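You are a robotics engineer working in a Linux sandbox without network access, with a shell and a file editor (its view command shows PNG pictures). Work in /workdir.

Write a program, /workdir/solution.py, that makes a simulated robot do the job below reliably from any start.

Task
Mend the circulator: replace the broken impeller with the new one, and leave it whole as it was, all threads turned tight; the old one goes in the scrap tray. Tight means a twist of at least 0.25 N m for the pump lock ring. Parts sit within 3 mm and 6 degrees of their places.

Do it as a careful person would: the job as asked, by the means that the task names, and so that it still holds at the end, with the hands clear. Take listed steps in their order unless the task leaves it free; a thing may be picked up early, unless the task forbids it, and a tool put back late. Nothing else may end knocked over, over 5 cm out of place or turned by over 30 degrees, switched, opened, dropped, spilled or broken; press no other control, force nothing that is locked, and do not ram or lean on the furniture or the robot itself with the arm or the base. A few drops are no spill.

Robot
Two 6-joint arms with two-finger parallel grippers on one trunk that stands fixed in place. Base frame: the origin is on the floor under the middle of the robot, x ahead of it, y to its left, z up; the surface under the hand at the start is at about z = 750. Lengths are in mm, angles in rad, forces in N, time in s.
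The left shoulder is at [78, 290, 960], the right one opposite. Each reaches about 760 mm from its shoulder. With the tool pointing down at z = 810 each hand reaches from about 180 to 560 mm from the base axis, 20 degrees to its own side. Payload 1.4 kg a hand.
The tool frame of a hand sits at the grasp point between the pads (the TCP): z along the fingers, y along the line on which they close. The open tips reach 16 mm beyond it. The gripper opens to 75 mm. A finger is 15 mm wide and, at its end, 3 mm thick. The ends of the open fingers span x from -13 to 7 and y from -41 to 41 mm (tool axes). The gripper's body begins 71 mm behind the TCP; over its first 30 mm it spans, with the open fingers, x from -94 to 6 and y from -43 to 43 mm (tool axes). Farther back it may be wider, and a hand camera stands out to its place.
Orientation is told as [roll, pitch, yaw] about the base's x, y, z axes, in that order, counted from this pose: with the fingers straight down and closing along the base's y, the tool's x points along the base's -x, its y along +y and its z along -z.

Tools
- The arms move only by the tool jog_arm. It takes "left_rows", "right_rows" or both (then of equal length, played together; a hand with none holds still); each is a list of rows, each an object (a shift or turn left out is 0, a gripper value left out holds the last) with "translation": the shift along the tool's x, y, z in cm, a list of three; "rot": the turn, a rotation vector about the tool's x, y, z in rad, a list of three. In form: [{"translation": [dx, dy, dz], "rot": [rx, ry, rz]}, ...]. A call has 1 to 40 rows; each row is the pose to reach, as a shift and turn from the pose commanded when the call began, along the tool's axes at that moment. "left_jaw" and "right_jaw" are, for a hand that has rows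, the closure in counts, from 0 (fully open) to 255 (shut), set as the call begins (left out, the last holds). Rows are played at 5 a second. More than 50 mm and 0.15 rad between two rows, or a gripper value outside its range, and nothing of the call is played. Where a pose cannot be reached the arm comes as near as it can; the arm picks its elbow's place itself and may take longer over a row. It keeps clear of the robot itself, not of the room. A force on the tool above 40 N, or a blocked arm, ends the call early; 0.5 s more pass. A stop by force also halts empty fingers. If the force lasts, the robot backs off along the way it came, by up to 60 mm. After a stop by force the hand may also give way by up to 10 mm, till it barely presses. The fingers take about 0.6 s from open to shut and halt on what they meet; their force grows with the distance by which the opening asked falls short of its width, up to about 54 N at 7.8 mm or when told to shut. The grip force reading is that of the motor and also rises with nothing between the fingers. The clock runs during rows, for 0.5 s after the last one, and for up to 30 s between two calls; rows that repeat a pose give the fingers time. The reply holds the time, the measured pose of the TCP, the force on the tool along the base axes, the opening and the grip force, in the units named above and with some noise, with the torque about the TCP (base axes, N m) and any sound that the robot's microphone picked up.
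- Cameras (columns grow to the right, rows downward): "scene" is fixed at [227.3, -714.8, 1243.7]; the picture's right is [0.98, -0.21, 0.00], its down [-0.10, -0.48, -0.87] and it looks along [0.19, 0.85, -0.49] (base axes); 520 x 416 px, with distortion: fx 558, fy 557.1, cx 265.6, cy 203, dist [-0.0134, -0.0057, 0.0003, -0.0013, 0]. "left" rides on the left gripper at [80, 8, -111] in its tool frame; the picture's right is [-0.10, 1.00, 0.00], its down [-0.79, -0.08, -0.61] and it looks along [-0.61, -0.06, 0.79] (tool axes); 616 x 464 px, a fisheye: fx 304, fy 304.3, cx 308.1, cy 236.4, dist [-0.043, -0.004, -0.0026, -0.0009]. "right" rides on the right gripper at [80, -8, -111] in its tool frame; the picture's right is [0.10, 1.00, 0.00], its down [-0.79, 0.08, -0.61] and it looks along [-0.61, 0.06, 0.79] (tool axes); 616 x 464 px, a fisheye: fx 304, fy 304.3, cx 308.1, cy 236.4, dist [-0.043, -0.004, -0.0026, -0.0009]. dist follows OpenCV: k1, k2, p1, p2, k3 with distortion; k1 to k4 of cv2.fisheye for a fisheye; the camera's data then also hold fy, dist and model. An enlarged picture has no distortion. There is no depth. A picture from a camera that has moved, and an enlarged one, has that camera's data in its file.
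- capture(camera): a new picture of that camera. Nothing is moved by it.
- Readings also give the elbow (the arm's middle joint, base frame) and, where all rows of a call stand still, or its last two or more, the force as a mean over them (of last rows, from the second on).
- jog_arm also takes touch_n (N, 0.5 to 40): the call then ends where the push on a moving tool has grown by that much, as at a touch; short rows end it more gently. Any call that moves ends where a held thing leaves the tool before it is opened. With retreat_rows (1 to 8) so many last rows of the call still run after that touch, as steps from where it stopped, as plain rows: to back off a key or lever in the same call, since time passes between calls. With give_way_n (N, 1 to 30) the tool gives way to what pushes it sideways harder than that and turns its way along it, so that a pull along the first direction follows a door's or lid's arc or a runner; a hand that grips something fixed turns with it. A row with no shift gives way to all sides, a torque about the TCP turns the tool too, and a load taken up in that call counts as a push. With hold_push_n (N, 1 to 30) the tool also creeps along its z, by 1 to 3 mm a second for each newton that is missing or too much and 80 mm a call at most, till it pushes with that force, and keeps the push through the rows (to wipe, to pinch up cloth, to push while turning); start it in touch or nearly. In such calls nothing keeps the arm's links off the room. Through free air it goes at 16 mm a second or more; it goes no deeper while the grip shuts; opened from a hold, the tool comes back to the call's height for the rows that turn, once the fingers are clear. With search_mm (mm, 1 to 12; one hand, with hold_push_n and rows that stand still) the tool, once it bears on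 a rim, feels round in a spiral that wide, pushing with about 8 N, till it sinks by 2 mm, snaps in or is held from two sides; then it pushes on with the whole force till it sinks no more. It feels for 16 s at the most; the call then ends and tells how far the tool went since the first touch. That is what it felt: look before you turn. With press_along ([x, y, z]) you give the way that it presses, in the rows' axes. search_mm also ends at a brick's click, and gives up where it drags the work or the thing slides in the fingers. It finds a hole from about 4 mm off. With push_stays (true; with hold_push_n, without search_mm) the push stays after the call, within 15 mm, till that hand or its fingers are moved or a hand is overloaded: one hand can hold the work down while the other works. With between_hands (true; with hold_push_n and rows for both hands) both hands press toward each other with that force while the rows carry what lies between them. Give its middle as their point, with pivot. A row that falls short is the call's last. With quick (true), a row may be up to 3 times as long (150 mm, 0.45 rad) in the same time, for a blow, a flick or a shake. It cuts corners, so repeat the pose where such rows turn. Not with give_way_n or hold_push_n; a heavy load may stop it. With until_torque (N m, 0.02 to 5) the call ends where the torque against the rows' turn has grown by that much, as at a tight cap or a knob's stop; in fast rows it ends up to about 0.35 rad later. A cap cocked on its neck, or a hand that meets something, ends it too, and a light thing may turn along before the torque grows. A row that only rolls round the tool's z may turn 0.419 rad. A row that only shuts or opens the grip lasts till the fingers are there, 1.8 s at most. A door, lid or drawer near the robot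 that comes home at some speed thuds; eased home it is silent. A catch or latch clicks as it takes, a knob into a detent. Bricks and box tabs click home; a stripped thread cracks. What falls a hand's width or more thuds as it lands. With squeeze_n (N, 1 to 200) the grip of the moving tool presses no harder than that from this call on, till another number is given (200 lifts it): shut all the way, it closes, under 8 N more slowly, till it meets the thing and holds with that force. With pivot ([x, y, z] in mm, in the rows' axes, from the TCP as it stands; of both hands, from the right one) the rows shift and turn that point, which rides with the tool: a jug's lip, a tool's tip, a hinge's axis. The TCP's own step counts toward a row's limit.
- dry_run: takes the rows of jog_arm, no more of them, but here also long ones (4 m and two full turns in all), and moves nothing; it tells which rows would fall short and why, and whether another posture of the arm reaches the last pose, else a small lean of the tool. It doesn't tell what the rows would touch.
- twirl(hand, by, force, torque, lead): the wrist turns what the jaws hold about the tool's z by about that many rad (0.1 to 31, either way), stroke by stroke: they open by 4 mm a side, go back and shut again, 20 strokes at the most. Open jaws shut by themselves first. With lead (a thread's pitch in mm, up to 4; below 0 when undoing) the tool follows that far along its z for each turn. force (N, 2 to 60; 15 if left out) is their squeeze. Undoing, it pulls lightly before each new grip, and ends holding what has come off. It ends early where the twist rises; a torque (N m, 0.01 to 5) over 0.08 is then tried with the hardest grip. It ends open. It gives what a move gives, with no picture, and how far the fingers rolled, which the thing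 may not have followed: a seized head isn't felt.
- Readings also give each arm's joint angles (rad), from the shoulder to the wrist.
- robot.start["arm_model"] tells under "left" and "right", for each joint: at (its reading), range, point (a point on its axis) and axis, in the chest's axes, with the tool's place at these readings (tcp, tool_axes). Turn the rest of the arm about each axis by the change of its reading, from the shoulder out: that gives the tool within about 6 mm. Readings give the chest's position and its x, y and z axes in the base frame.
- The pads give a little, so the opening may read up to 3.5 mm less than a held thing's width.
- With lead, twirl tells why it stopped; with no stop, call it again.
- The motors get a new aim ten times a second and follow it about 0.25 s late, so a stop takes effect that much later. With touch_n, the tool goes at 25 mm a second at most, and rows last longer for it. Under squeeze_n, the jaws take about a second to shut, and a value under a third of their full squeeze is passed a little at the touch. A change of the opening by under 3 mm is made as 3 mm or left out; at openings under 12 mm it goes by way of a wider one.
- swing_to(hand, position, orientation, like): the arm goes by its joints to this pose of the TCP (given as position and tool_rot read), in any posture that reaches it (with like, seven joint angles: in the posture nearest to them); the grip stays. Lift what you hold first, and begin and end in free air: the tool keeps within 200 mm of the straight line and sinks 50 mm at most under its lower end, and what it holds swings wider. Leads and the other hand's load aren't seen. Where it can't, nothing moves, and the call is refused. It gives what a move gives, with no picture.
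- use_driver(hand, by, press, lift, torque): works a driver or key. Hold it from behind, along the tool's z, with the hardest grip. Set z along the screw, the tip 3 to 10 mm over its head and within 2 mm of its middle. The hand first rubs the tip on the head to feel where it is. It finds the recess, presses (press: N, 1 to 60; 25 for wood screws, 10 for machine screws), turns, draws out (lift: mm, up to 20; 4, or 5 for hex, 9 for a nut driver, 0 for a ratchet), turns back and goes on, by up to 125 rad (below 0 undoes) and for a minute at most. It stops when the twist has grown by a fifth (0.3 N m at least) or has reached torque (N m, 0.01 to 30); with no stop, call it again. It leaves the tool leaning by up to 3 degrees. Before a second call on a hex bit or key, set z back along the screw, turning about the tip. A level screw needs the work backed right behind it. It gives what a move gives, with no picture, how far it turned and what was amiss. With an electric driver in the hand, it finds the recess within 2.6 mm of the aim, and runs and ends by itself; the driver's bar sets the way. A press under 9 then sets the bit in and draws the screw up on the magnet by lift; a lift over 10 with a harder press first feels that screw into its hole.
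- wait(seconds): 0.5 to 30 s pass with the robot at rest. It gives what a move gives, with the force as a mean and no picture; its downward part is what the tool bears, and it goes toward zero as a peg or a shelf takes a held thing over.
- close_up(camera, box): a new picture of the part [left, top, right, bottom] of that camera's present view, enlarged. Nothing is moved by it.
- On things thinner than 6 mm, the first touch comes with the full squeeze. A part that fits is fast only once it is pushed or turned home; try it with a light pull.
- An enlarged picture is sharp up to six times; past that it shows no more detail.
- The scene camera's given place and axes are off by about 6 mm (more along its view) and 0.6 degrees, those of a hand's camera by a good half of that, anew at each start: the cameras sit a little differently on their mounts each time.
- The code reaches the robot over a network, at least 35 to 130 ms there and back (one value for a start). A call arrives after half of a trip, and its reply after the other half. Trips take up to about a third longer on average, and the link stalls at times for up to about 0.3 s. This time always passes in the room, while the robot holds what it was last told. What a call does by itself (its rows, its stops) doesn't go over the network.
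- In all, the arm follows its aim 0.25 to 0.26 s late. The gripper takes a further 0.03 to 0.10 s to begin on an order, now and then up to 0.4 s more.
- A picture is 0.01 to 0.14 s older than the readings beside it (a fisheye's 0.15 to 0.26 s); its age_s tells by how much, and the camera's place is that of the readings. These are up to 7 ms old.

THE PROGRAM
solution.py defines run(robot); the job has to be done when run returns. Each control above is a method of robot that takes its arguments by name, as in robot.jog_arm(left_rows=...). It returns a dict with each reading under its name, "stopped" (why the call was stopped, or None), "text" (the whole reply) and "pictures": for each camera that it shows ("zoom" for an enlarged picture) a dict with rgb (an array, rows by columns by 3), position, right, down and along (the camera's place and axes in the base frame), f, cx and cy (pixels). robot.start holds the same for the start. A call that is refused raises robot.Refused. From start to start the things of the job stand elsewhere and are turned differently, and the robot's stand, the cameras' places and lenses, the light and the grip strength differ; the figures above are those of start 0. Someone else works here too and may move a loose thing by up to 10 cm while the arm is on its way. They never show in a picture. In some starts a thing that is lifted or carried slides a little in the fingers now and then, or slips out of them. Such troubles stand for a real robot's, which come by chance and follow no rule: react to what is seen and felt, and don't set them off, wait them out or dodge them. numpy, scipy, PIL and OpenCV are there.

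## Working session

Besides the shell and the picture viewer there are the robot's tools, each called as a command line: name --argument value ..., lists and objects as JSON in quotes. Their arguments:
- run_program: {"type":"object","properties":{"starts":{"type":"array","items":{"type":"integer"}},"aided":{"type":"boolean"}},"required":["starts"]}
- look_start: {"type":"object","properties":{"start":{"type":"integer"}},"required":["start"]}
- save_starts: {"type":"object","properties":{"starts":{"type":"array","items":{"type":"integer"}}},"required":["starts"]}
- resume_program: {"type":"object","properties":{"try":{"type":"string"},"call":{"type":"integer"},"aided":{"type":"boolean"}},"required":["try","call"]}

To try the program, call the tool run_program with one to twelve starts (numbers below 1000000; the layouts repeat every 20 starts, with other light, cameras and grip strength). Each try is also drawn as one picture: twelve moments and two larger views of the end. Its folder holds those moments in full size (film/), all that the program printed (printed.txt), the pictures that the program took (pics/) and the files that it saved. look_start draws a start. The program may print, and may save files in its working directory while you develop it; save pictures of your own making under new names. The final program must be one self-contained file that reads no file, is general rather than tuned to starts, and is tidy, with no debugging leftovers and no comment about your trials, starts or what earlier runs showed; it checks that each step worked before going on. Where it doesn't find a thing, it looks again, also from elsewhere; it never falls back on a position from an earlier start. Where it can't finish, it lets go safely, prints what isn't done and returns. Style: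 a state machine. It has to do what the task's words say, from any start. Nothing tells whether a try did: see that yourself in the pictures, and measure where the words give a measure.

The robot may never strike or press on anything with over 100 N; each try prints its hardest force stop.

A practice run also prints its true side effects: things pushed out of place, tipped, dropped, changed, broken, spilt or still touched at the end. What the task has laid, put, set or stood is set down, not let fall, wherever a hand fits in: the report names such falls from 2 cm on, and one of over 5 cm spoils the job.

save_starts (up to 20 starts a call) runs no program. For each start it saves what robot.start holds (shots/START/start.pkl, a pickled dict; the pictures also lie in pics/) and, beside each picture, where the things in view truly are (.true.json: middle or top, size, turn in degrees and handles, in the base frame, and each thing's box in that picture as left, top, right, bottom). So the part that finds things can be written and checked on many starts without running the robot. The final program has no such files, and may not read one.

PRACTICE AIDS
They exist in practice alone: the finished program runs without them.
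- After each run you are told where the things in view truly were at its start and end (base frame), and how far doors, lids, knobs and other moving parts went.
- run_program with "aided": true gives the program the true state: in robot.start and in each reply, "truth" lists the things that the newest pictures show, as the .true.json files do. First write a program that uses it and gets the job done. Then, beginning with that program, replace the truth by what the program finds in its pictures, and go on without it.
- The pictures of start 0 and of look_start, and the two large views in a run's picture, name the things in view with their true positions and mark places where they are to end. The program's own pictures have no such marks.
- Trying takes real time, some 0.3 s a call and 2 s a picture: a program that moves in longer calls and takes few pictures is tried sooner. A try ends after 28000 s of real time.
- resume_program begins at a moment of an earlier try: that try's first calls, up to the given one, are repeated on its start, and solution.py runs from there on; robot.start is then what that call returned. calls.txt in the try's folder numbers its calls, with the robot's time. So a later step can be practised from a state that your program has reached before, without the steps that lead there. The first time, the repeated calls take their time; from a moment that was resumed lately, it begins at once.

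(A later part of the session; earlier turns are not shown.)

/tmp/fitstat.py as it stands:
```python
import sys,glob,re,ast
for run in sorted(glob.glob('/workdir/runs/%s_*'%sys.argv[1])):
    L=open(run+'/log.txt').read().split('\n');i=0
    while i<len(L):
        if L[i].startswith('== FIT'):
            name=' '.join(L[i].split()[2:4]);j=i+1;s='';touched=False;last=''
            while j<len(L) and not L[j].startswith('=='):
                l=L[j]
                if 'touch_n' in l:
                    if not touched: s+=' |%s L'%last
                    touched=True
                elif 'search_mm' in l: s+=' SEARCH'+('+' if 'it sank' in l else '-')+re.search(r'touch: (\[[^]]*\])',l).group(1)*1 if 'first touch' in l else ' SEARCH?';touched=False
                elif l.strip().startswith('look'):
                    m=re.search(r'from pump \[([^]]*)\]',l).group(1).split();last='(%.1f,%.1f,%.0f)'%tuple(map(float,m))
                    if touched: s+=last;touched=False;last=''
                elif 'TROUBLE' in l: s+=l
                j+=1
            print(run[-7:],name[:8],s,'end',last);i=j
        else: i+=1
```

```bash
cd /workdir; python3 /tmp/events.py 021 | grep -v "moved broken" | cut -c1-330; python3 /tmp/fitstat.py 021
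```

```text
===== 021_start29
   TAKE lock ring call #299 t460 r 13  at [330.7 -40.8 865.9] miss [  0.7   0.6 -42.1] [0.  0.4 0. ] F [1.5, 1.8, -0.2] T [0.01, -0.01, -0.01] gap 0.0 lee 0.73 stopped in row 9 (right hand): the held thing left the tool; the commanded pose is now the measured one
   #299 TAKE lock ring call TROUBLE the right hand was stopped: stopped in row 9 (right hand): the held thing left the tool; the commanded pose is now the measured one
   #447 TIGHTEN None call 4 twists [0.0, 0.22, 0.32, 0.52, 0.6]
===== 021_start30
   #289 SCREW_DOWN None cal TROUBLE the lock ring has moved
   #311 SCREW_DOWN None cal TROUBLE the lock ring has moved
   #333 SCREW_DOWN None cal TROUBLE the lock ring has moved
   #355 SCREW_DOWN None cal TROUBLE the lock ring has moved
   #377 SCREW_DOWN None cal TROUBLE the lock ring has moved
   #425 TIGHTEN None call 4 twists [0.0, 0.04, 0.02, 0.03, 0.03, 0.04, 0.02, 0.04, 0.01, 0.05, 0.01, 0.01, 0.04, 0.04, 0.03, 0.07, 0.12, 0.15, 0.2, 0.24]
   #456 TIGHTEN None call 4 twists [0.0, 0.25, 0.36, 0.48, 0.61]
===== 021_start31
   #392 TIGHTEN None call 3 twists [0.0, 0.27, 0.36, 0.45, 0.6]
===== 021_start32
   #196 FIT new impeller ca slide [-2.  -0.3  0.7]
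   #394 TIGHTEN None call 3 twists [0.0, 0.18, 0.36, 0.41, 0.55]
===== 021_start33
   #181 TAKE new impeller c moved new [437. 243. 772.] [428. 215. 772.] tilt 0
   #181 TAKE new impeller c TROUBLE the new impeller has moved
   #186 TAKE new impeller c TROUBLE the new impeller is not where it was
   #422 TIGHTEN None call 4 twists [0.0, 0.23, 0.35, 0.41, 0.54, 0.67]
===== 021_start34
   #379 TIGHTEN None call 3 twists [0.0, 0.23, 0.35, 0.4, 0.58]
===== 021_start36
   #367 TIGHTEN None call 3 twists [0.0, 0.22, 0.39, 0.55]
===== 021_start37
   #428 TIGHTEN None call 4 twists [0.0, 0.18, 0.33, 0.39, 0.52, 0.69]
===== 021_start38
   #359 TIGHTEN None call 3 twists [0.0, 0.24, 0.36, 0.44, 0.54, 0.66]
===== 021_start39
   #381 TIGHTEN None call 3 twists [0.0, 0.23, 0.33, 0.45, 0.47, 0.58]
===== 021_start41
   #376 TIGHTEN None call 3 twists [0.0, 0.28, 0.31, 0.43, 0.55]
===== 021_start46
   #209 FIT new impeller ca slide [ 0.  -0.6 -3.1]
   #213 FIT new impeller ca slide [ 1.8  0.4 -2.8]
   #217 FIT new impeller ca slide [-1.5  0.3  5.1]
   #409 SCREW_DOWN None cal pump placed [416.07  21.39 750.  ] [  -0.     -0.   -111.11]
   #409 SCREW_DOWN None cal moved motor [422.   2. 792.] [411.  17. 792.] tilt 0
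   #409 SCREW_DOWN None cal moved new [423.   2. 828.] [411.  17. 828.] tilt 0
   #409 SCREW_DOWN None cal moved cover [423.   2. 841.] [412.  17. 841.] tilt 0
   #409 SCREW_DOWN None cal moved ring [422.   2. 829.] [411.  17. 828.] tilt 0
   #427 TIGHTEN None call 4 twists [0.0, 0.32, 0.44, 0.55]
start29 new impe  |(0.1,-0.7,88) L(-0.9,-0.4,83) |(0.6,0.1,88) L(-1.2,-0.7,83) |(0.3,-1.2,89) L(0.6,0.6,84) SEARCH+[-2.1, -1.3, -18.7] | L(-0.7,-0.3,65) end (0.0,-0.3,64)
start29 cover ca  |(-0.1,-0.5,84) L(-0.6,0.1,75) end (-1.0,0.3,74)
start29 lock rin  |(-0.6,-0.2,89) L(-0.5,-0.1,78) end (-0.2,0.1,77)
start30 new impe  |(-0.6,0.2,88) L(-1.1,0.5,65) end (0.0,0.2,62)
start30 cover ca  |(-0.3,0.7,89) L(-0.9,0.4,74) end (-1.5,-0.0,74)
start30 lock rin  |(-0.1,-0.1,86) L(-0.4,-0.1,78) end (-0.1,0.1,77)
start31 new impe  |(0.4,0.2,90) L(-0.7,0.8,66) end (0.0,0.5,63)
start31 cover ca  |(0.1,-0.3,83) L(-0.3,0.8,75) end (-0.8,0.6,74)
start31 lock rin  |(0.6,2.9,94) L(1.2,-1.1,85) |(-0.0,-0.5,86) L(-0.2,-0.4,78) end (-0.1,0.2,77)
start32 new impe  |(-0.1,0.2,94) L(0.0,0.2,66) end (0.0,0.0,63)
start32 cover ca  |(1.2,1.1,83) L(-0.3,0.8,75) end (-0.2,0.4,74)
start32 lock rin  |(0.6,0.0,87) L(1.5,0.5,85) |(1.4,0.2,90) L(1.7,-0.1,83) |(0.1,-0.3,87) L(-0.1,-0.2,78) end (-0.1,-0.1,77)
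start33 new impe  |(-0.8,-0.8,90) L(-0.3,0.6,65) end (0.0,0.4,63)
start33 cover ca  |(0.3,-0.4,90) L(-0.6,0.4,75) end (-1.1,0.6,74)
start33 lock rin  |(0.0,0.9,87) L(-0.6,-0.1,78) end (-0.1,0.1,77)
start34 new impe  |(-0.3,0.0,85) L(-0.5,0.2,84) SEARCH+[-1.2, 0.8, -17.5] | L(0.6,0.7,65) end (0.0,0.3,64)
start34 cover ca  |(-0.6,0.2,87) L(-0.8,0.1,76) end (-1.2,0.3,74)
start34 lock rin  |(0.2,0.8,89) L(0.4,2.6,83) |(0.3,0.4,87) L(-0.4,0.0,78) end (-0.1,0.2,77)
start36 new impe  |(-0.2,0.0,88) L(-0.2,0.7,65) end (0.1,0.4,63)
start36 cover ca  |(-0.5,0.2,85) L(-0.7,0.6,74) end (-1.2,0.4,74)
start36 lock rin  |(0.2,0.8,89) L(-0.4,-0.0,78) end (-0.1,0.0,77)
start37 new impe  |(-0.9,0.3,94) L(-1.1,-0.6,83) |(0.7,-0.2,88) L(-0.5,-0.5,83) |(-0.2,0.5,89) L(-0.9,-0.2,82) SEARCH-[0.3, 0.0, -0.1] | L(0.4,-0.2,65) end (0.0,-0.3,64)
start37 cover ca  |(0.4,-0.5,83) L(0.3,-0.4,74) end (0.1,-0.6,74)
start37 lock rin  |(0.4,1.2,90) L(-0.9,0.1,80) end (-0.2,-0.0,78)
start38 new impe  |(-0.1,-0.0,87) L(-0.7,0.5,65) end (-0.0,-0.2,64)
start38 cover ca  |(0.1,0.4,81) L(-0.3,0.7,74) end (-0.8,0.6,74)
start38 lock rin  |(0.6,-0.2,86) L(0.1,-0.0,78) end (-0.0,-0.1,77)
start39 new impe  |(0.1,-0.3,87) L(-1.1,0.7,82) |(-0.7,0.4,87) L(0.4,0.1,64) end (-0.1,-0.1,63)
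start39 cover ca  |(0.4,0.1,81) L(0.0,0.7,75) end (-0.1,0.6,74)
start39 lock rin  |(0.2,0.4,88) L(-0.5,-0.5,79) end (-0.1,0.1,77)
start41 new impe  |(-0.3,0.5,92) L(1.9,0.1,85) |(0.2,0.2,87) L(-1.2,0.1,65) end (-0.0,-0.0,63)
start41 cover ca  |(-0.4,-0.0,82) L(-0.8,0.1,75) end (-1.1,-0.1,74)
start41 lock rin  |(-1.1,0.7,88) L(0.1,-0.1,78) end (-0.1,0.1,77)
start46 new impe  |(-0.2,0.8,83) L(-0.9,0.6,82) |(0.5,0.5,88) L(-0.1,0.6,83) SEARCH-[0.2, -0.2, -0.5] | L(-1.1,-0.1,68) | L(-4.0,-0.2,70) | L(-1.4,0.1,66) end (0.0,0.1,63)
start46 cover ca  |(0.2,0.3,89) L(-0.2,-0.7,75) end (-0.5,-0.7,74)
start46 lock rin  |(0.3,0.4,93) L(2.1,1.1,84) |(1.0,0.7,86) L(1.4,-0.3,85) |(0.8,0.7,89) L(0.1,0.1,83) SEARCH-[0.1, 0.3, -0.3] | L(-0.6,0.1,78) end (0.1,0.0,77)
```

```bash
cd /workdir; ls dev; wc -l dev/p*.py solution.py; ls runs | tail -20
```

```text
base.py
build.py
bundle.py
e1.py
e2.py
e3.py
e4.py
fit0.py
geo.py
hand0.py
hand1.py
lib.py
mont.py
p0_dev.py
p1_geometry.py
p2_solids.py
p3_view.py
p4_models.py
p5_hand.py
p6_bench.py
p7_planner.py
p8_job.py
resume.py
util.py
x0.py
x1.py
x2.py
x3.py
x4.py
x5.py
x6.py
    49 dev/p0_dev.py
    87 dev/p1_geometry.py
   139 dev/p2_solids.py
   147 dev/p3_view.py
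   101 dev/p4_models.py
   159 dev/p5_hand.py
   215 dev/p6_bench.py
    71 dev/p7_planner.py
   412 dev/p8_job.py
  1392 solution.py
  2772 total
018_start5
019_start5
020_start21
020_start22
020_start23
020_start27
020_start28
020_start5
021_start29
021_start30
021_start31
021_start32
021_start33
021_start34
021_start36
021_start37
021_start38
021_start39
021_start41
021_start46
```

```bash
cd /workdir; cat dev/p0*.py dev/p1*.py dev/p2*.py
```

```text
import numpy as np, pickle
np.set_printoptions(precision=2, suppress=True, linewidth=200)
DEV = dict(calls=0, truth={}, fits=[], verbose=True, log=None)
def dev_print(*a):
    if DEV['log'] is None: DEV['log'] = open('log.txt', 'w')
    print(*a, file=DEV['log'], flush=True)
def dev(*a):
    dev_print('  ', *[round(float(x), 2) if isinstance(x, (float, np.floating)) else x for x in a])
def dev_call(hand, target, options):
    DEV['calls'] += 1
    r = hand.reply
    extra = [l[:260] for l in r['text'].split('\n') if not l.startswith(('left_', 'right_', 'chest', 't:')) and 'joints allow' not in l and l.strip()]
    opts = {k: v for k, v in options.items() if not k.endswith('rows')}
    if DEV['verbose'] or extra:
        dev_print('      #%d t%.0f' % (DEV['calls'], r['t']), hand.side[0], len(options[hand.side + '_rows']), opts or '', 'at', hand.pose[:3, 3].round(1), 'miss', (hand.pose[:3, 3] - target[:3, 3]).round(1),
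          np.degrees(rotvec(hand.pose[:3, :3] @ target[:3, :3].T)).round(1), 'F', hand.sense('wrist_force'), 'T', hand.sense('torque'), 'gap', hand.gap, 'lee %.2f' % hand.leeway(hand.pose), *extra)
def dev_truth(r):
    DEV['calls'] += 1
    for t in r.get('truth', []): DEV['truth'][t['name']] = t
def dev_show():
    if DEV['truth']: dev_print('      truth', [(n.split()[-2 if 'impeller' in n else -1], t['centre'], t['yaw'], t['tilt']) for n, t in DEV['truth'].items() if n.startswith(('pump', 'new', 'broken', 'circulator m', 'scrap t'))])
def dev_fit(view, thing, fit):
    DEV['n'] = DEV.get('n', 0) + 1
    if not hasattr(view, 'over'): view.over = view.rgb.astype(np.uint8).copy(); view.no = DEV['n']; view.k = 0
    view.k += 1
    if fit is None or not hasattr(fit, 'debug'):
        dev('fit', DEV['n'], thing.name, 'none'); share = 0
    else:
        rows, now, normals, miss, matched, weight = fit.debug; share = fit.share
        for p, k in zip(now, matched): cv2.circle(view.over, tuple(int(round(x)) for x in p), 0 if view.fisheye else 1, (0, 255, 0) if k else (255, 0, 255), -1)
        dev('fit', DEV['n'], '(%03d)' % view.no, thing.name, fit.share, fit.count)
    cv2.putText(view.over, '%d %s %.2f' % (DEV['n'], thing.name, share), (3, 18 * view.k), 0, .55, (255, 0, 0), 2)
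    if DEV.get('save', True): cv2.imwrite('fit_%03d.jpg' % view.no, view.over[..., ::-1])
def dev_snap(b, hands):
    return dict(tight=b.tight, calls=DEV['calls'], poses=[t.pose for t in b.things], fitted=[p.name for p in b.fitted],
        hands=[dict({k: v for k, v in vars(h).items() if k not in ('robot', 'lens', 'reply', 'held')}, held=h.held and h.held.name,
                    reply={k: v for k, v in h.reply.items() if k.startswith(h.side) or k == 't'}) for h in hands])
def dev_load(d, b, hands):
    named = {t.name: t for t in b.things}; b.tight = d['tight']; b.fitted = [named[n] for n in d['fitted']]
    for t, p in zip(b.things, d['poses']): t.pose = p
    for h, e in zip(hands, d['hands']): vars(h).update(e); h.held = named.get(e['held'])
    return named
def dev_view(b, hand, view, thing, guesses):
    if DEV.get('save', True):
        with open('looks.pkl', 'ab') as f: pickle.dump(dict(dev_snap(b, [hand]), thing=thing.name, spot=len(guesses) > 3, truth=dict(DEV['truth'])), f)
def dev_state(job, state):
    dev_print('==', state.name, job.part and job.part.name, 'call', DEV['calls'], 't%.0f' % max(h.reply['t'] for h in job.hands))
    d = dict(dev_snap(job.bench, job.hands), state=state.name, part=job.part and job.part.name, hand=job.hand.side, lean=job.lean, bare=np.packbits(job.bench.bare))
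    with open('states.pkl', 'ab') as f: pickle.dump(d, f)
"""Replaces the circulator's impeller.

The arms' readings are only good to some millimetres and degrees, so every grasp and every
insertion is aimed by fitting outlines of the known parts to pictures from the hand's camera.
Lengths are in mm and angles in rad; a pose is a 4 x 4 matrix.
"""
from collections import Counter
from dataclasses import dataclass
from enum import Enum
from operator import itemgetter

import cv2
import numpy as np
from scipy.spatial.transform import Rotation

UP = np.array([0.0, 0.0, 1.0])
TOOL_DOWN = np.diag([-1.0, 1.0, -1.0])
first = itemgetter(0)


# ---------------------------------------------------------------- geometry

def rotation(vector):
    return cv2.Rodrigues(np.asarray(vector, float))[0]


def rotvec(matrix):
    return Rotation.from_matrix(matrix).as_rotvec()


def frame(position=(0, 0, 0), axes=None):
    pose = np.eye(4)
    pose[:3, 3] = position
    if axes is not None:
        pose[:3, :3] = axes
    return pose


def rigid(pose):
    """The pose without the rounding errors that its axes have gathered."""
    return frame(pose[:3, 3], rotation(rotvec(pose[:3, :3])))


def inverse(pose):
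    return frame(-pose[:3, :3].T @ pose[:3, 3], pose[:3, :3].T)


def apply(pose, points):
    return np.asarray(points, float) @ pose[:3, :3].T + pose[:3, 3]


def norm(vector):
    return np.linalg.norm(vector, axis=-1)


def unit(vector):
    vector = np.asarray(vector, float)
    return vector / np.maximum(norm(vector), 1e-9)[..., None]


def wrap(angle):
    return (angle + np.pi) % (2 * np.pi) - np.pi


def angle_between(a, b):
    return np.arctan2(norm(np.cross(a, b)), np.dot(a, b))


def aligning(a, b):
    """The smallest rotation that takes direction a to direction b."""
    return rotation(unit(np.cross(a, b)) * angle_between(a, b))


def turned(pose, turn, point):
    """The pose after a rotation about a point."""
    return frame(point - turn @ point, turn) @ pose


def raised(pose, height):
    return frame(height * UP) @ pose


def tool_axes(yaw, lean=0.0):
    """Fingers down, leaning away from the camera's side about the line on which they close."""
    return rotation([0, 0, yaw]) @ rotation([0, -lean, 0]) @ TOOL_DOWN


# ---------------------------------------------------------------- solids and their outlines

LIGHT, DARK, BLUE, RED, YELLOW, ANY = range(6)


def marks(points, tangents, outwards, colour, play=0.2):
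    """Outline points as rows: place, tangent, the side on which the colour ends, colour, how far off it may be."""
    columns = [np.broadcast_to(part, points.shape) for part in (points, tangents, outwards)]
    return np.column_stack(columns + [np.full((len(points), 2), (colour, play))])


def segment(start, end, outward, colour, spacing=2.0, play=0.2):
    start, end = np.asarray(start, float), np.asarray(end, float)
    count = max(1, int(norm(end - start) / spacing))
    share = (np.arange(count)[:, None] + 0.5) / count
    return marks(start + share * (end - start), unit(end - start), outward, colour, play)


def span_within(start, way, low, high):
    """The part of the rays start + t * way that lies between two bounds."""
    way = np.where(np.abs(way) < 1e-9, 1e-9, way)
    first, second = (low - start) / way, (high - start) / way
    return np.minimum(first, second), np.maximum(first, second)


@dataclass
class Box:
    """play is how far off its lower and its upper edges may be."""
    low: tuple
    high: tuple
    colour: int = None
    bevel: float = 0.0
    play: tuple = (0.3, 0.3)

    def outline(self, eye):
        bounds = np.array([np.add(self.low, self.bevel), np.subtract(self.high, self.bevel)])
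        axes, rows = np.eye(3), []
        for along in range(3):
            u, v = (along + 1) % 3, (along + 2) % 3
            for i, j in ((0, 0), (0, 1), (1, 0), (1, 1)):
                start, end = bounds.copy()
                start[u] = end[u] = bounds[i, u]
                start[v] = end[v] = bounds[j, v]
                faces = np.array([(2 * i - 1) * axes[u], (2 * j - 1) * axes[v]])
                if np.prod(faces @ (eye - start)) < 0 and end[along] - start[along] > 2:
                    outward = unit(np.cross(axes[along], eye - start))
                    outward *= np.sign(outward @ faces.sum(0))
                    rows.append(segment(start + self.bevel * outward, end + self.bevel * outward,
                                        outward, self.colour, play=self.play[int(start[2] > bounds[0, 2])]))
        return np.vstack(rows)

    def hides(self, points, eye):
        inset = 0.2 + 0.4 * self.bevel
        enter, leave = span_within(points, eye - points, np.add(self.low, inset), np.subtract(self.high, inset))
        return np.maximum(enter.max(1), 0) < np.minimum(leave.min(1), 1)


@dataclass
class Tube:
    """A hollow or solid cylinder about z; walls are those that are drawn: 1 outer, -1 inner."""
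    inner: float
    outer: float
    bottom: float
    top: float
    colour: int = None
    walls: tuple = (1,)
    creases: bool = False

    def outline(self, eye):
        rows = []
        for side in self.walls:
            radius = self.outer if side > 0 else self.inner
            angles = np.linspace(0, 2 * np.pi, int(3 * radius) + 20, endpoint=False)
            radial = np.column_stack([np.cos(angles), np.sin(angles), 0 * angles])
            for height, end in ((self.top, 1), (self.bottom, -1)):
                points = radius * radial + height * UP
                wall_seen = side * ((eye - points) * radial).sum(1) > 0
                end_seen = end * (eye[2] - height) > 0
                rim = marks(points, np.cross(UP, radial), side * radial + end * UP, self.colour)
                rows.append(rim[wall_seen != end_seen])
                if self.creases and end_seen:
                    rim[:, 9] = ANY
                    rows.append(rim[wall_seen])
        if 1 in self.walls and norm(eye[:2]) > self.outer and self.top - self.bottom > 4:
            for side in (1, -1):
                angle = np.arctan2(eye[1], eye[0]) + side * np.arccos(self.outer / norm(eye[:2]))
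                foot = self.outer * np.array([np.cos(angle), np.sin(angle), 0])
                rows.append(segment(foot + self.bottom * UP, foot + self.top * UP, foot, self.colour))
        return np.vstack(rows)

    def hides(self, points, eye):
        way = eye - points
        enter, leave = span_within(points[:, 2], way[:, 2], self.bottom + 0.1, self.top - 0.1)
        enter, leave = np.maximum(enter, 0), np.minimum(leave, 1)
        closest = -(points[:, :2] * way[:, :2]).sum(1) / np.maximum((way[:, :2] ** 2).sum(1), 1e-9)
        shares = np.stack([enter, leave, np.clip(closest, enter, leave)])
        radii = norm(points[:, :2] + shares[..., None] * way[:, :2])
        return (enter < leave) & (radii[2] < self.outer - 0.1) & (radii[:2].max(0) > self.inner + 0.1)


@dataclass
class Wedge:
    """A convex solid: the points p with normals @ p <= offsets."""
    normals: np.ndarray
    offsets: np.ndarray
    colour: int = None

    def hides(self, points, eye):
        enter, leave = span_within(points @ self.normals.T, (eye - points) @ self.normals.T, -1e6, self.offsets)
        return np.maximum(enter.max(1), 0) < np.minimum(leave.min(1), 1)


@dataclass
class Lines:
    """Marks that lie on a surface and hide nothing."""
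    rows: np.ndarray
    colour: int = ANY

    def outline(self, eye):
        return self.rows

    def hides(self, points, eye):
        return np.zeros(len(points), bool)


def hidden(points, groups):
    """Which points, in the camera's frame, lie behind the groups, each a list of solids with its pose."""
    behind = np.zeros(len(points), bool)
    for solids, pose in groups:
        local, eye = apply(inverse(pose), points), inverse(pose)[:3, 3]
        behind |= np.any([solid.hides(local, eye) for solid in solids], axis=0)
    return behind


def visible_outline(solids, pose, others):
    """The outline of solids at a pose in the camera's frame, less what they or the others hide."""
    eye = inverse(pose)[:3, 3]
    rows = np.vstack([solid.outline(eye) for solid in solids if solid.colour is not None])
    return rows[~hidden(apply(pose, rows[:, :3]), [(solids, pose), *others])]
```

```bash
cd /workdir; cat dev/p3*.py dev/p4*.py dev/p5*.py
```

```text
# ---------------------------------------------------------------- pictures

TABLE = 750.0
CELL = 4.0
SHADOW_DOUBT = 0.07
GRID = np.moveaxis(np.mgrid[140:680:CELL, -420:460:CELL, 0:1], 0, -1)[:, :, 0]


@dataclass
class Fit:
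    """A pose with the share and the number of outline points that the picture bears out."""
    pose: np.ndarray
    share: float
    count: int


class View:
    """One picture with its camera model. Poses given to its methods are in the camera's frame."""

    def __init__(self, picture):
        self.rgb = picture['rgb'].astype(np.float32)
        axes = np.stack([picture['right'], picture['down'], picture['along']], 1)
        self.pose = frame(picture['position'], Rotation.from_matrix(axes).as_matrix())
        self.focal = np.array([picture['f'], picture.get('fy', picture['f'])])
        self.centre = np.array([picture['cx'], picture['cy']])
        self.size = np.array(self.rgb.shape[1::-1])
        self.fisheye = picture.get('model') == 'fisheye'
        self.dist = np.array(picture.get('dist', [0]), float)
        self.slopes = {}

    def project(self, points):
        points = np.asarray(points, float)
        if self.fisheye:
            radius = np.maximum(norm(points[..., :2]), 1e-9)
            angle = np.minimum(np.arctan2(radius, points[..., 2]), 1.5)
            bent = angle * np.polyval(np.r_[self.dist[::-1], 1], angle ** 2)
            plane = points[..., :2] * (bent / radius)[..., None]
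        else:
            plane = points[..., :2] / np.maximum(points[..., 2:], 1e-3)
        return plane * self.focal + self.centre

    def shows(self, pixels, margin=3):
        inside = ((pixels > margin) & (pixels < self.size - 1 - margin)).all(-1)
        return inside & (norm((pixels - self.centre) / self.focal) < 0.97) if self.fisheye else inside

    @staticmethod
    def sample(image, pixels):
        pixels = pixels.astype(np.float32)
        return cv2.remap(image, pixels[..., 0], pixels[..., 1], cv2.INTER_LINEAR, borderMode=cv2.BORDER_REPLICATE)

    @staticmethod
    def channels(rgb):
        """How much of each outline colour there is, scaled so that 1 is a clear difference."""
        red, green, blue = np.moveaxis(rgb, -1, 0)
        level = (red + green + blue) / 3 + 15
        light = 5 * np.log(level)
        return np.stack([light, -light, 5 * (blue - red) / level, 5 * (red - green) / level,
                         12 * (green - blue) / level, 3 * light], -1)

    def trace(self, rows, pose):
        """Pixels of the outline points that lie in the picture, with their outward normals."""
        rows = rows[self.shows(self.project(apply(pose, rows[:, :3])))]
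        pixels = self.project(apply(pose, rows[:, :3]))
        along, outward = (self.project(apply(pose, rows[:, :3] + 0.05 * rows[:, k:k + 3])) - pixels for k in (3, 6))
        normals = unit(along[:, ::-1] * [1, -1])
        return rows, pixels, normals * np.sign((normals * outward).sum(1))[:, None]

    def from_above(self, camera, height):
        """The colours on the grid at this height, and which of its cells are in the picture."""
        pixels = self.project(apply(inverse(camera), GRID + height * UP))
        return self.channels(self.sample(cv2.GaussianBlur(self.rgb, (0, 0), 1.2), pixels)), self.shows(pixels)

    def agreement(self, rows, pixels, normals, blur):
        """Mean support, from 0 to 1, of the picture for outline points at these pixels."""
        if blur not in self.slopes:
            smooth = self.channels(cv2.GaussianBlur(self.rgb, (0, 0), blur))
            self.slopes[blur] = np.stack(np.gradient(smooth, axis=(1, 0)), -1) * 2.5 * blur
        column, row = np.moveaxis(np.clip(np.round(pixels), 0, self.size - 1).astype(int), -1, 0)
        colours = rows[:, 9].astype(int)
        slope = self.slopes[blur][row, column, colours]
        drop = -(slope * normals).sum(-1)
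        drop = np.where(colours == ANY, np.abs(drop), np.maximum(drop, 0))
        return ((drop / np.hypot(norm(slope), 0.6)) ** 3).mean(-1)

    def shifted(self, solids, pose, others, reach):
        """Slides the outline across the line of sight by up to reach and returns the best score and pose."""
        rows, pixels, normals = self.trace(visible_outline(solids, pose, others), pose)
        if len(rows) < 20:
            return 0.0, pose
        middle = apply(pose, rows[:, :3].mean(0))
        across = unit(np.cross(np.eye(3)[:2], middle))
        gain = (self.project(middle + 0.1 * across) - self.project(middle)).T / 0.1
        span = reach * norm(gain).max()
        step = max(1.5, np.round(span / 16))
        steps = np.arange(-(span // step) - 1, span // step + 2) * step
        shifts = np.stack(np.meshgrid(steps, steps), -1).reshape(-1, 1, 2)
        pick = slice(None, None, max(1, len(rows) // 120))
        scores = self.agreement(rows[pick], pixels[pick] + shifts, normals[pick], step)
        moved = middle + np.linalg.solve(gain, shifts[scores.argmax(), 0]) @ across
        return scores.max(), frame(unit(moved) * norm(middle) - middle) @ pose

    def edges(self, rows, pixels, normals, reach):
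        """Offsets along the normals at which edges of the right colour lie, and their strengths."""
        offsets = np.arange(-reach - 2, reach + 2.1, 0.5)
        strips = self.sample(cv2.GaussianBlur(self.rgb, (0, 0), 0.8), pixels[:, None] + offsets[:, None] * normals[:, None])
        colours = rows[:, 9].astype(int)
        values = self.channels(strips)[np.arange(len(rows)), :, colours]
        drop = values[:, :-8] - values[:, 8:]
        drop = np.where(colours[:, None] == ANY, np.abs(drop), drop)
        steep = norm(strips[:, 5:-1] - strips[:, 1:-5])
        before, here, after = steep[:, :-2], steep[:, 1:-1], steep[:, 2:]
        peak = (here >= before) & (here > after) & (drop > 0.5)
        fine = 0.25 * (before - after) / np.minimum(before - 2 * here + after, -1e-6)
        return offsets[4:-4] + np.where(peak, fine, 0), peak * np.tanh(drop / 2)

    def fit(self, solids, pose, others, slack, reach=8):
        """Refines a pose on the picture's edges; slack is how far (mm, rad) the guess may be off."""
        guess, scale = pose, np.repeat(slack, 6 // len(slack))
        sharpness = 0.7 if self.fisheye else 1.0
        for width in np.geomspace(reach, 2 * sharpness, 5):
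            rows, pixels, normals = self.trace(visible_outline(solids, pose, others), pose)
            if len(rows) < 20:
                return Fit(guess, 0.0, 0)
            tolerance = np.hypot(sharpness, rows[:, 10] * self.focal[0] / norm(apply(pose, rows[:, :3])))
            offsets, strength = self.edges(rows, pixels, normals, np.ceil(1.5 * max(width, tolerance.max())))
            if width > 2.5 * sharpness:
                strength[rows[:, 9] == DARK] *= SHADOW_DOUBT
            for sigma in np.geomspace(width, width / 3, 4):
                sigma = np.maximum(sigma, 0.7 * tolerance)
                now = self.project(apply(pose, rows[:, :3]))
                misses = offsets - ((now - pixels) * normals).sum(1)[:, None]
                support = strength * np.exp(-0.5 * (misses / sigma[:, None]) ** 2)
                best = np.arange(len(rows)), support.argmax(1)
                miss, weight = misses[best], 0.3 * support[best] / np.maximum(sigma / 2, tolerance / 2) ** 2
                probes = [pose @ frame(step[:3], rotation(step[3:])) for step in np.diag(scale) * 1e-4]
                jacobian = np.stack([((self.project(apply(probe, rows[:, :3])) - now) * normals).sum(1) / 1e-4
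                                     for probe in probes], 1)
                back = inverse(pose) @ guess
                information = jacobian.T @ (weight[:, None] * jacobian) + np.eye(6)
                pull = np.r_[back[:3, 3], cv2.Rodrigues(back[:3, :3])[0][:, 0]] / scale
                step = scale * np.linalg.solve(information, jacobian.T @ (weight * miss) + pull)
                pose = pose @ frame(step[:3], rotation(step[3:]))
        matched = (np.abs(miss) < tolerance) & (weight > 0)
        fit = Fit(rigid(pose), matched.mean(), matched.sum()); fit.debug = (rows, now, normals, miss, matched, weight); return fit  # dev
        return Fit(rigid(pose), matched.mean(), matched.sum())


# ---------------------------------------------------------------- the things

PITCH = 2.5 / (2 * np.pi)
PAD = np.array([-1.0, 0.0, 10.0])


def label_lines(half_width, near, far, height):
    long_sides = [segment((-half_width, y, height), (half_width, y, height), (0, side, 0), LIGHT)
                  for y, side in ((near, -1), (far, 1))]
    ends = [segment((side * half_width, near, height), (side * half_width, far, height), (side, 0, 0), LIGHT, 0.7)
            for side in (-1, 1)]
    return Lines(np.vstack(long_sides + ends))


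def finger_lines(gap):
    """The outline of the fingers as the hand's camera sees it, in the tool's frame."""
    edges = [((5, 0, 15.7), (-5.7, 0, 15.85), (0, 0, 1), 0.7), ((-5.7, 0, 15.85), (-18.6, 0, 1.7), (-1, 0, 1), 1),
             ((5, 0.4, 15.55), (5, 2, 15.55), (0, 0, 1), 0.3), ((6, 2.16, 14), (6, 7.2, -13.7), (0, 1, 0), 1.5),
             ((6, 7.2, -13.7), (6, 24.7, -54.5), (0, 1, 0), 3)]
    inner = np.array([0, gap / 2, 0])
    return [Lines(np.vstack([segment((start + inner) * flip, (end + inner) * flip, outward * flip, DARK, spacing)
                             for start, end, outward, spacing in edges
                             for flip in (np.ones(3), np.array([1, -1, 1]))]))]


def gripper_solids(gap):
    normals = np.array([(0, -1, 0), (1, 0, 0), (0, 0, 1), (-0.738, 0, 0.675), (0, 1, 0.32), (0, 0, -1)])
    offsets = np.array([0.6 - gap / 2, 8, 17, 16, gap / 2 + 8.6, 75])
    return [Wedge(normals, offsets), Wedge(normals * [1, -1, 1], offsets), Box((-100, -75, -250), (12, 75, -55))]


def standing(position, axis=UP):
    return frame(position, aligning(UP, axis))


@dataclass(eq=False)
class Thing:
    """Its solids stand on the plane z = 0 of its pose, which is None until it has been seen.

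    The beacon is a patch by which to spot it: its colour, its place on the thing and its radius.
    """
    name: str
    solids: list
    size: tuple
    beacon: tuple
    pose: np.ndarray = None

    def corners(self):
        return apply(self.pose, np.mgrid[-0.5:1, -0.5:1, 0:2].reshape(3, -1).T * self.size)


@dataclass(eq=False)
class Part(Thing):
    """A round part of the pump.

    seat and entry are its foot's heights over the table when it is home and when it first meets the pump;
    hold is the height over its foot at which the pads take it, width the gap that they then read.
    """
    seat: float = 0.0
    entry: float = 0.0
    hold: float = 0.0
    width: float = 0.0
    opening: float = 0.0
    squeeze: float = 0.0

    def grasp(self, lean):
        """Its pose in the frame of a tool that holds it with this lean."""
        return frame(PAD) @ inverse(frame(self.hold * UP, tool_axes(0, lean)))


def make_pump():
    solids = [Box((-75, -55, 2.5), (75, 55, 12.1), DARK, 1, (1.2, 0.3)), label_lines(40.2, -51.6, -37.4, 12.1),
              Box((-26, -34.1, 12), (14.1, -24, 34), RED, 1.6), Box((-26, 24, 12), (14.1, 34.1, 34), RED, 1.6),
              Box((-55.2, -27, 12), (-29.3, 27, 45.8), YELLOW, 3.8), Box((-32, -25, 12), (22, 25, 36)),
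              Box((20, -20, 56), (66, -2, 72)), Tube(0, 17, 36, 58), Tube(0, 25.5, 57, 62),
              Tube(21.5, 25.5, 57, 80), Tube(21.5, 26.45, 70, 77.3, DARK)]
    return Thing('pump', solids, (150, 110, 84), (YELLOW, (-42, 0, 38), 18))


def make_tray():
    return Thing('scrap tray', [Box((-69, -54, 0), (69, 54, 28), RED, 3, (2.5, 1.2))], (140, 110, 28), (RED, (0, 0, 16), 55))


def make_ring():
    solids = [Tube(27, 30, 0, 15.2, BLUE), Tube(20, 28, 13.1, 16.4, BLUE, (-1,))]
    return Part('lock ring', solids, (60, 60, 16.4), (BLUE, (0, 0, 12), 35),
                seat=70.5, entry=84.5, hold=11.5, width=58.4, opening=75, squeeze=200)


def make_cover():
    solids = [Tube(10, 21, 0, 6), Tube(10, 25.9, 5.85, 8.9, ANY, creases=True), Tube(10, 13.6, 8, 32),
              Tube(9.95, 12.7, 32, 34), Tube(9.95, 12.7, 33.95, 34, ANY, (1, -1))]
    return Part('cover', solids, (52, 52, 34), (DARK, (0, 0, 20), 22),
                seat=74, entry=80, hold=22, width=26, opening=50, squeeze=35)


def make_impeller(name, beacon):
    solids = [Tube(0, 19.5, 0.8, 2.5, ANY, creases=True), Tube(0, 7, 2.5, 26.8), Tube(0, 7, 26.75, 26.8, ANY),
              Tube(0, 5.8, 26.8, 28), Tube(0, 5.8, 28, 28.05, ANY)]
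    return Part(name, solids, (39, 39, 28), (beacon, (0, 0, 6), 18),
                seat=64.4, entry=84, hold=21, width=12.8, opening=26, squeeze=35)
# ---------------------------------------------------------------- the hands

WRIST = np.array([-44.0, 0.0, -166.5])
FULL_OPENING = 75.0
STIFFNESS = 0.7


class Trouble(Exception):
    """A step did not go as it should."""


class Hand:
    """An arm with its gripper and camera. Its poses are true ones: the readings with their error taken out."""

    def __init__(self, robot, side):
        self.robot, self.side, self.reply = robot, side, robot.start
        self.forget()
        self.lens = View(robot.start['pictures'][side])
        self.mount = self.given_mount = inverse(self.reading) @ self.lens.pose
        self.given_mounts = [self.given_mount]
        self.held = self.grasp = None
        self.calibrated = False
        chest = frame(robot.start['chest position'], np.transpose(robot.start['chest axes']))
        joints = apply(chest, robot.start['arm_model'][side]['point'])
        self.base = np.r_[joints[0, :2], joints[1, 2]]
        self.rest = self.posture(250, 330, 980, 0, 0.1)

    def posture(self, x, y, z, yaw, lean):
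        """A pose given for the left hand, mirrored for the right one."""
        side = np.sign(self.base[1])
        return frame((x, side * y, z), tool_axes(side * yaw, lean))

    def sense(self, name):
        return self.reply[f'{self.side}_{name}']

    @property
    def reading(self):
        return frame(self.sense('position'), Rotation.from_euler('xyz', self.sense('tool_rot')).as_matrix() @ TOOL_DOWN)

    @property
    def pose(self):
        return self.corrected(self.reading)

    @property
    def gap(self):
        return self.sense('finger_gap')

    def holds(self):
        return abs(self.gap - self.held.width) < 4

    def corrected(self, reading):
        return frame(reading[:3, 3] + self.offset, self.twist @ reading[:3, :3])

    def uncorrected(self, pose):
        return frame(pose[:3, 3] - self.offset, self.twist.T @ pose[:3, :3])

    def reading_at(self, view):
        return view.pose @ inverse(self.given_mount)

    def forget(self):
        self.offset, self.twist, self.anchored = np.zeros(3), np.eye(3), False

    def learn(self, view, camera):
        """Takes camera as the true pose from which the view was taken."""
        reading, pose = self.reading_at(view), rigid(camera @ inverse(self.mount))
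        self.twist, self.offset = pose[:3, :3] @ reading[:3, :3].T, (pose - reading)[:3, 3]
        self.anchored = True

    def camera(self, view):
        return self.corrected(self.reading_at(view)) @ self.mount

    def leeway(self, pose):
        """How far (rad) the joints are from their nearest stop with the tool at this pose."""
        reading = self.uncorrected(pose)
        wrist = apply(reading, WRIST) - self.base
        outward = unit(wrist * [1, 1, 0])
        pitch = np.arctan2(reading[:3, 2] @ outward, -reading[2, 2])
        out, up = norm(wrist[:2]) - 20 - 74 * np.sin(pitch), wrist[2] + 74 * np.cos(pitch)
        span = np.hypot(out, up)
        cosine = (span ** 2 + 252.2 ** 2 - 264 ** 2) / (2 * span * 252.2)
        if abs(cosine) >= 1:
            return -1.0
        flex = np.pi / 2 - 0.24 + np.arctan2(up, out) - np.arccos(cosine) - pitch
        roll = angle_between(-reading[:3, 0], outward * np.cos(pitch) + UP * np.sin(pitch))
        return min(1.536 - abs(flex), 2.06 - roll, np.arccos(cosine) - 0.1)

    def jog(self, poses, gap=None, **options):
        """Plays the poses as rows and tells whether they were stopped early."""
        steps = [inverse(self.reading) @ self.uncorrected(pose) for pose in poses]
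        options[self.side + '_rows'] = [
            {'translation': (step[:3, 3] / 10).tolist(), 'rot': rotvec(step[:3, :3]).tolist()} for step in steps]
        if gap is not None:
            options[self.side + '_jaw'] = int(round(255 * (1 - min(gap / FULL_OPENING, 1))))
        self.reply = self.robot.jog_arm(**options)
        dev_call(self, poses[-1], options)  # dev
        return bool(self.reply['stopped'])

    def play(self, poses, **options):
        poses = poses + poses[-1:]
        return any(self.jog(poses[row:row + 40], **options) for row in range(0, len(poses), 40))

    def move(self, *targets, stride=25.0, **options):
        """Goes along straight lines through the targets; tells whether it was stopped early."""
        poses = [self.pose]
        for target in targets:
            start = poses[-1]
            shift, turn = target[:3, 3] - start[:3, 3], rotvec(target[:3, :3] @ start[:3, :3].T)
            count = int(max(norm(shift) / stride, norm(turn) / 0.13)) + 1
            poses += [frame(start[:3, 3] + share * shift, rotation(share * turn) @ start[:3, :3])
                      for share in np.arange(1, count + 1) / count]
        return self.play(poses[1:], **options)

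    def settle(self, target, tolerance=0.7, tries=4):
        """Moves again and again until the arm's lag is made good."""
        for _ in range(tries):
            miss = inverse(self.pose) @ target
            if norm(miss[:3, 3]) < tolerance and norm(rotvec(miss[:3, :3])) < 0.015 * tolerance:
                break
            self.move(target)

    def feel_in(self):
        """Presses down on what the load rests on, and feels round for where it sinks."""
        self.jog([self.pose] * 2, hold_push_n=8, search_mm=2.5, press_along=(-self.pose[2, :3]).tolist())

    def relax(self):
        """Gives way until the hand hardly presses any more."""
        for _ in range(4):
            force = np.array(self.sense('wrist_force'))
            if norm(force) < 3:
                break
            self.move(frame(force / STIFFNESS) @ self.pose)

    def set_gap(self, gap, squeeze=200):
        self.jog([self.pose] * 3, gap, squeeze_n=squeeze)

    def picture(self, points=None):
        """The camera's whole view, or the part of it around these points enlarged."""
        if points is None:
            reply = self.robot.capture(camera=self.side)
        else:
            pixels = self.lens.project(apply(inverse(self.pose @ self.mount), points))
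            half = np.clip(np.ptp(pixels, axis=0).max() / 2 + 12, 52, 170)
            middle = np.clip((pixels.min(0) + pixels.max(0)) / 2, half, self.lens.size - half)
            reply = self.robot.close_up(camera=self.side, box=[int(edge) for edge in (*(middle - half), *(middle + half))])
        dev_truth(reply)  # dev
        view = View(reply['pictures'][self.side if points is None else 'zoom'])
        self.given_mounts.append(inverse(self.reading) @ view.pose)
        self.given_mount = rigid(np.median(self.given_mounts, axis=0))
        return view

    def calibrate(self, view):
        """Finds how the camera sits on the gripper from the outline of the open fingers."""
        lines = finger_lines(self.gap)
        guesses = [frame((0, 0, depth)) @ inverse(self.given_mount) for depth in range(-12, 13, 3)]
        _, guess = max((view.shifted(lines, guess, (), 14) for guess in guesses), key=first)
        fit = view.fit(lines, guess, (), (5, 0.002), 4)
        if fit.share > 0.7:
            self.mount, self.calibrated = inverse(fit.pose), True
        dev('calibrate', self.side, fit.share, (self.given_mount @ fit.pose)[:3, 3])  # dev
```

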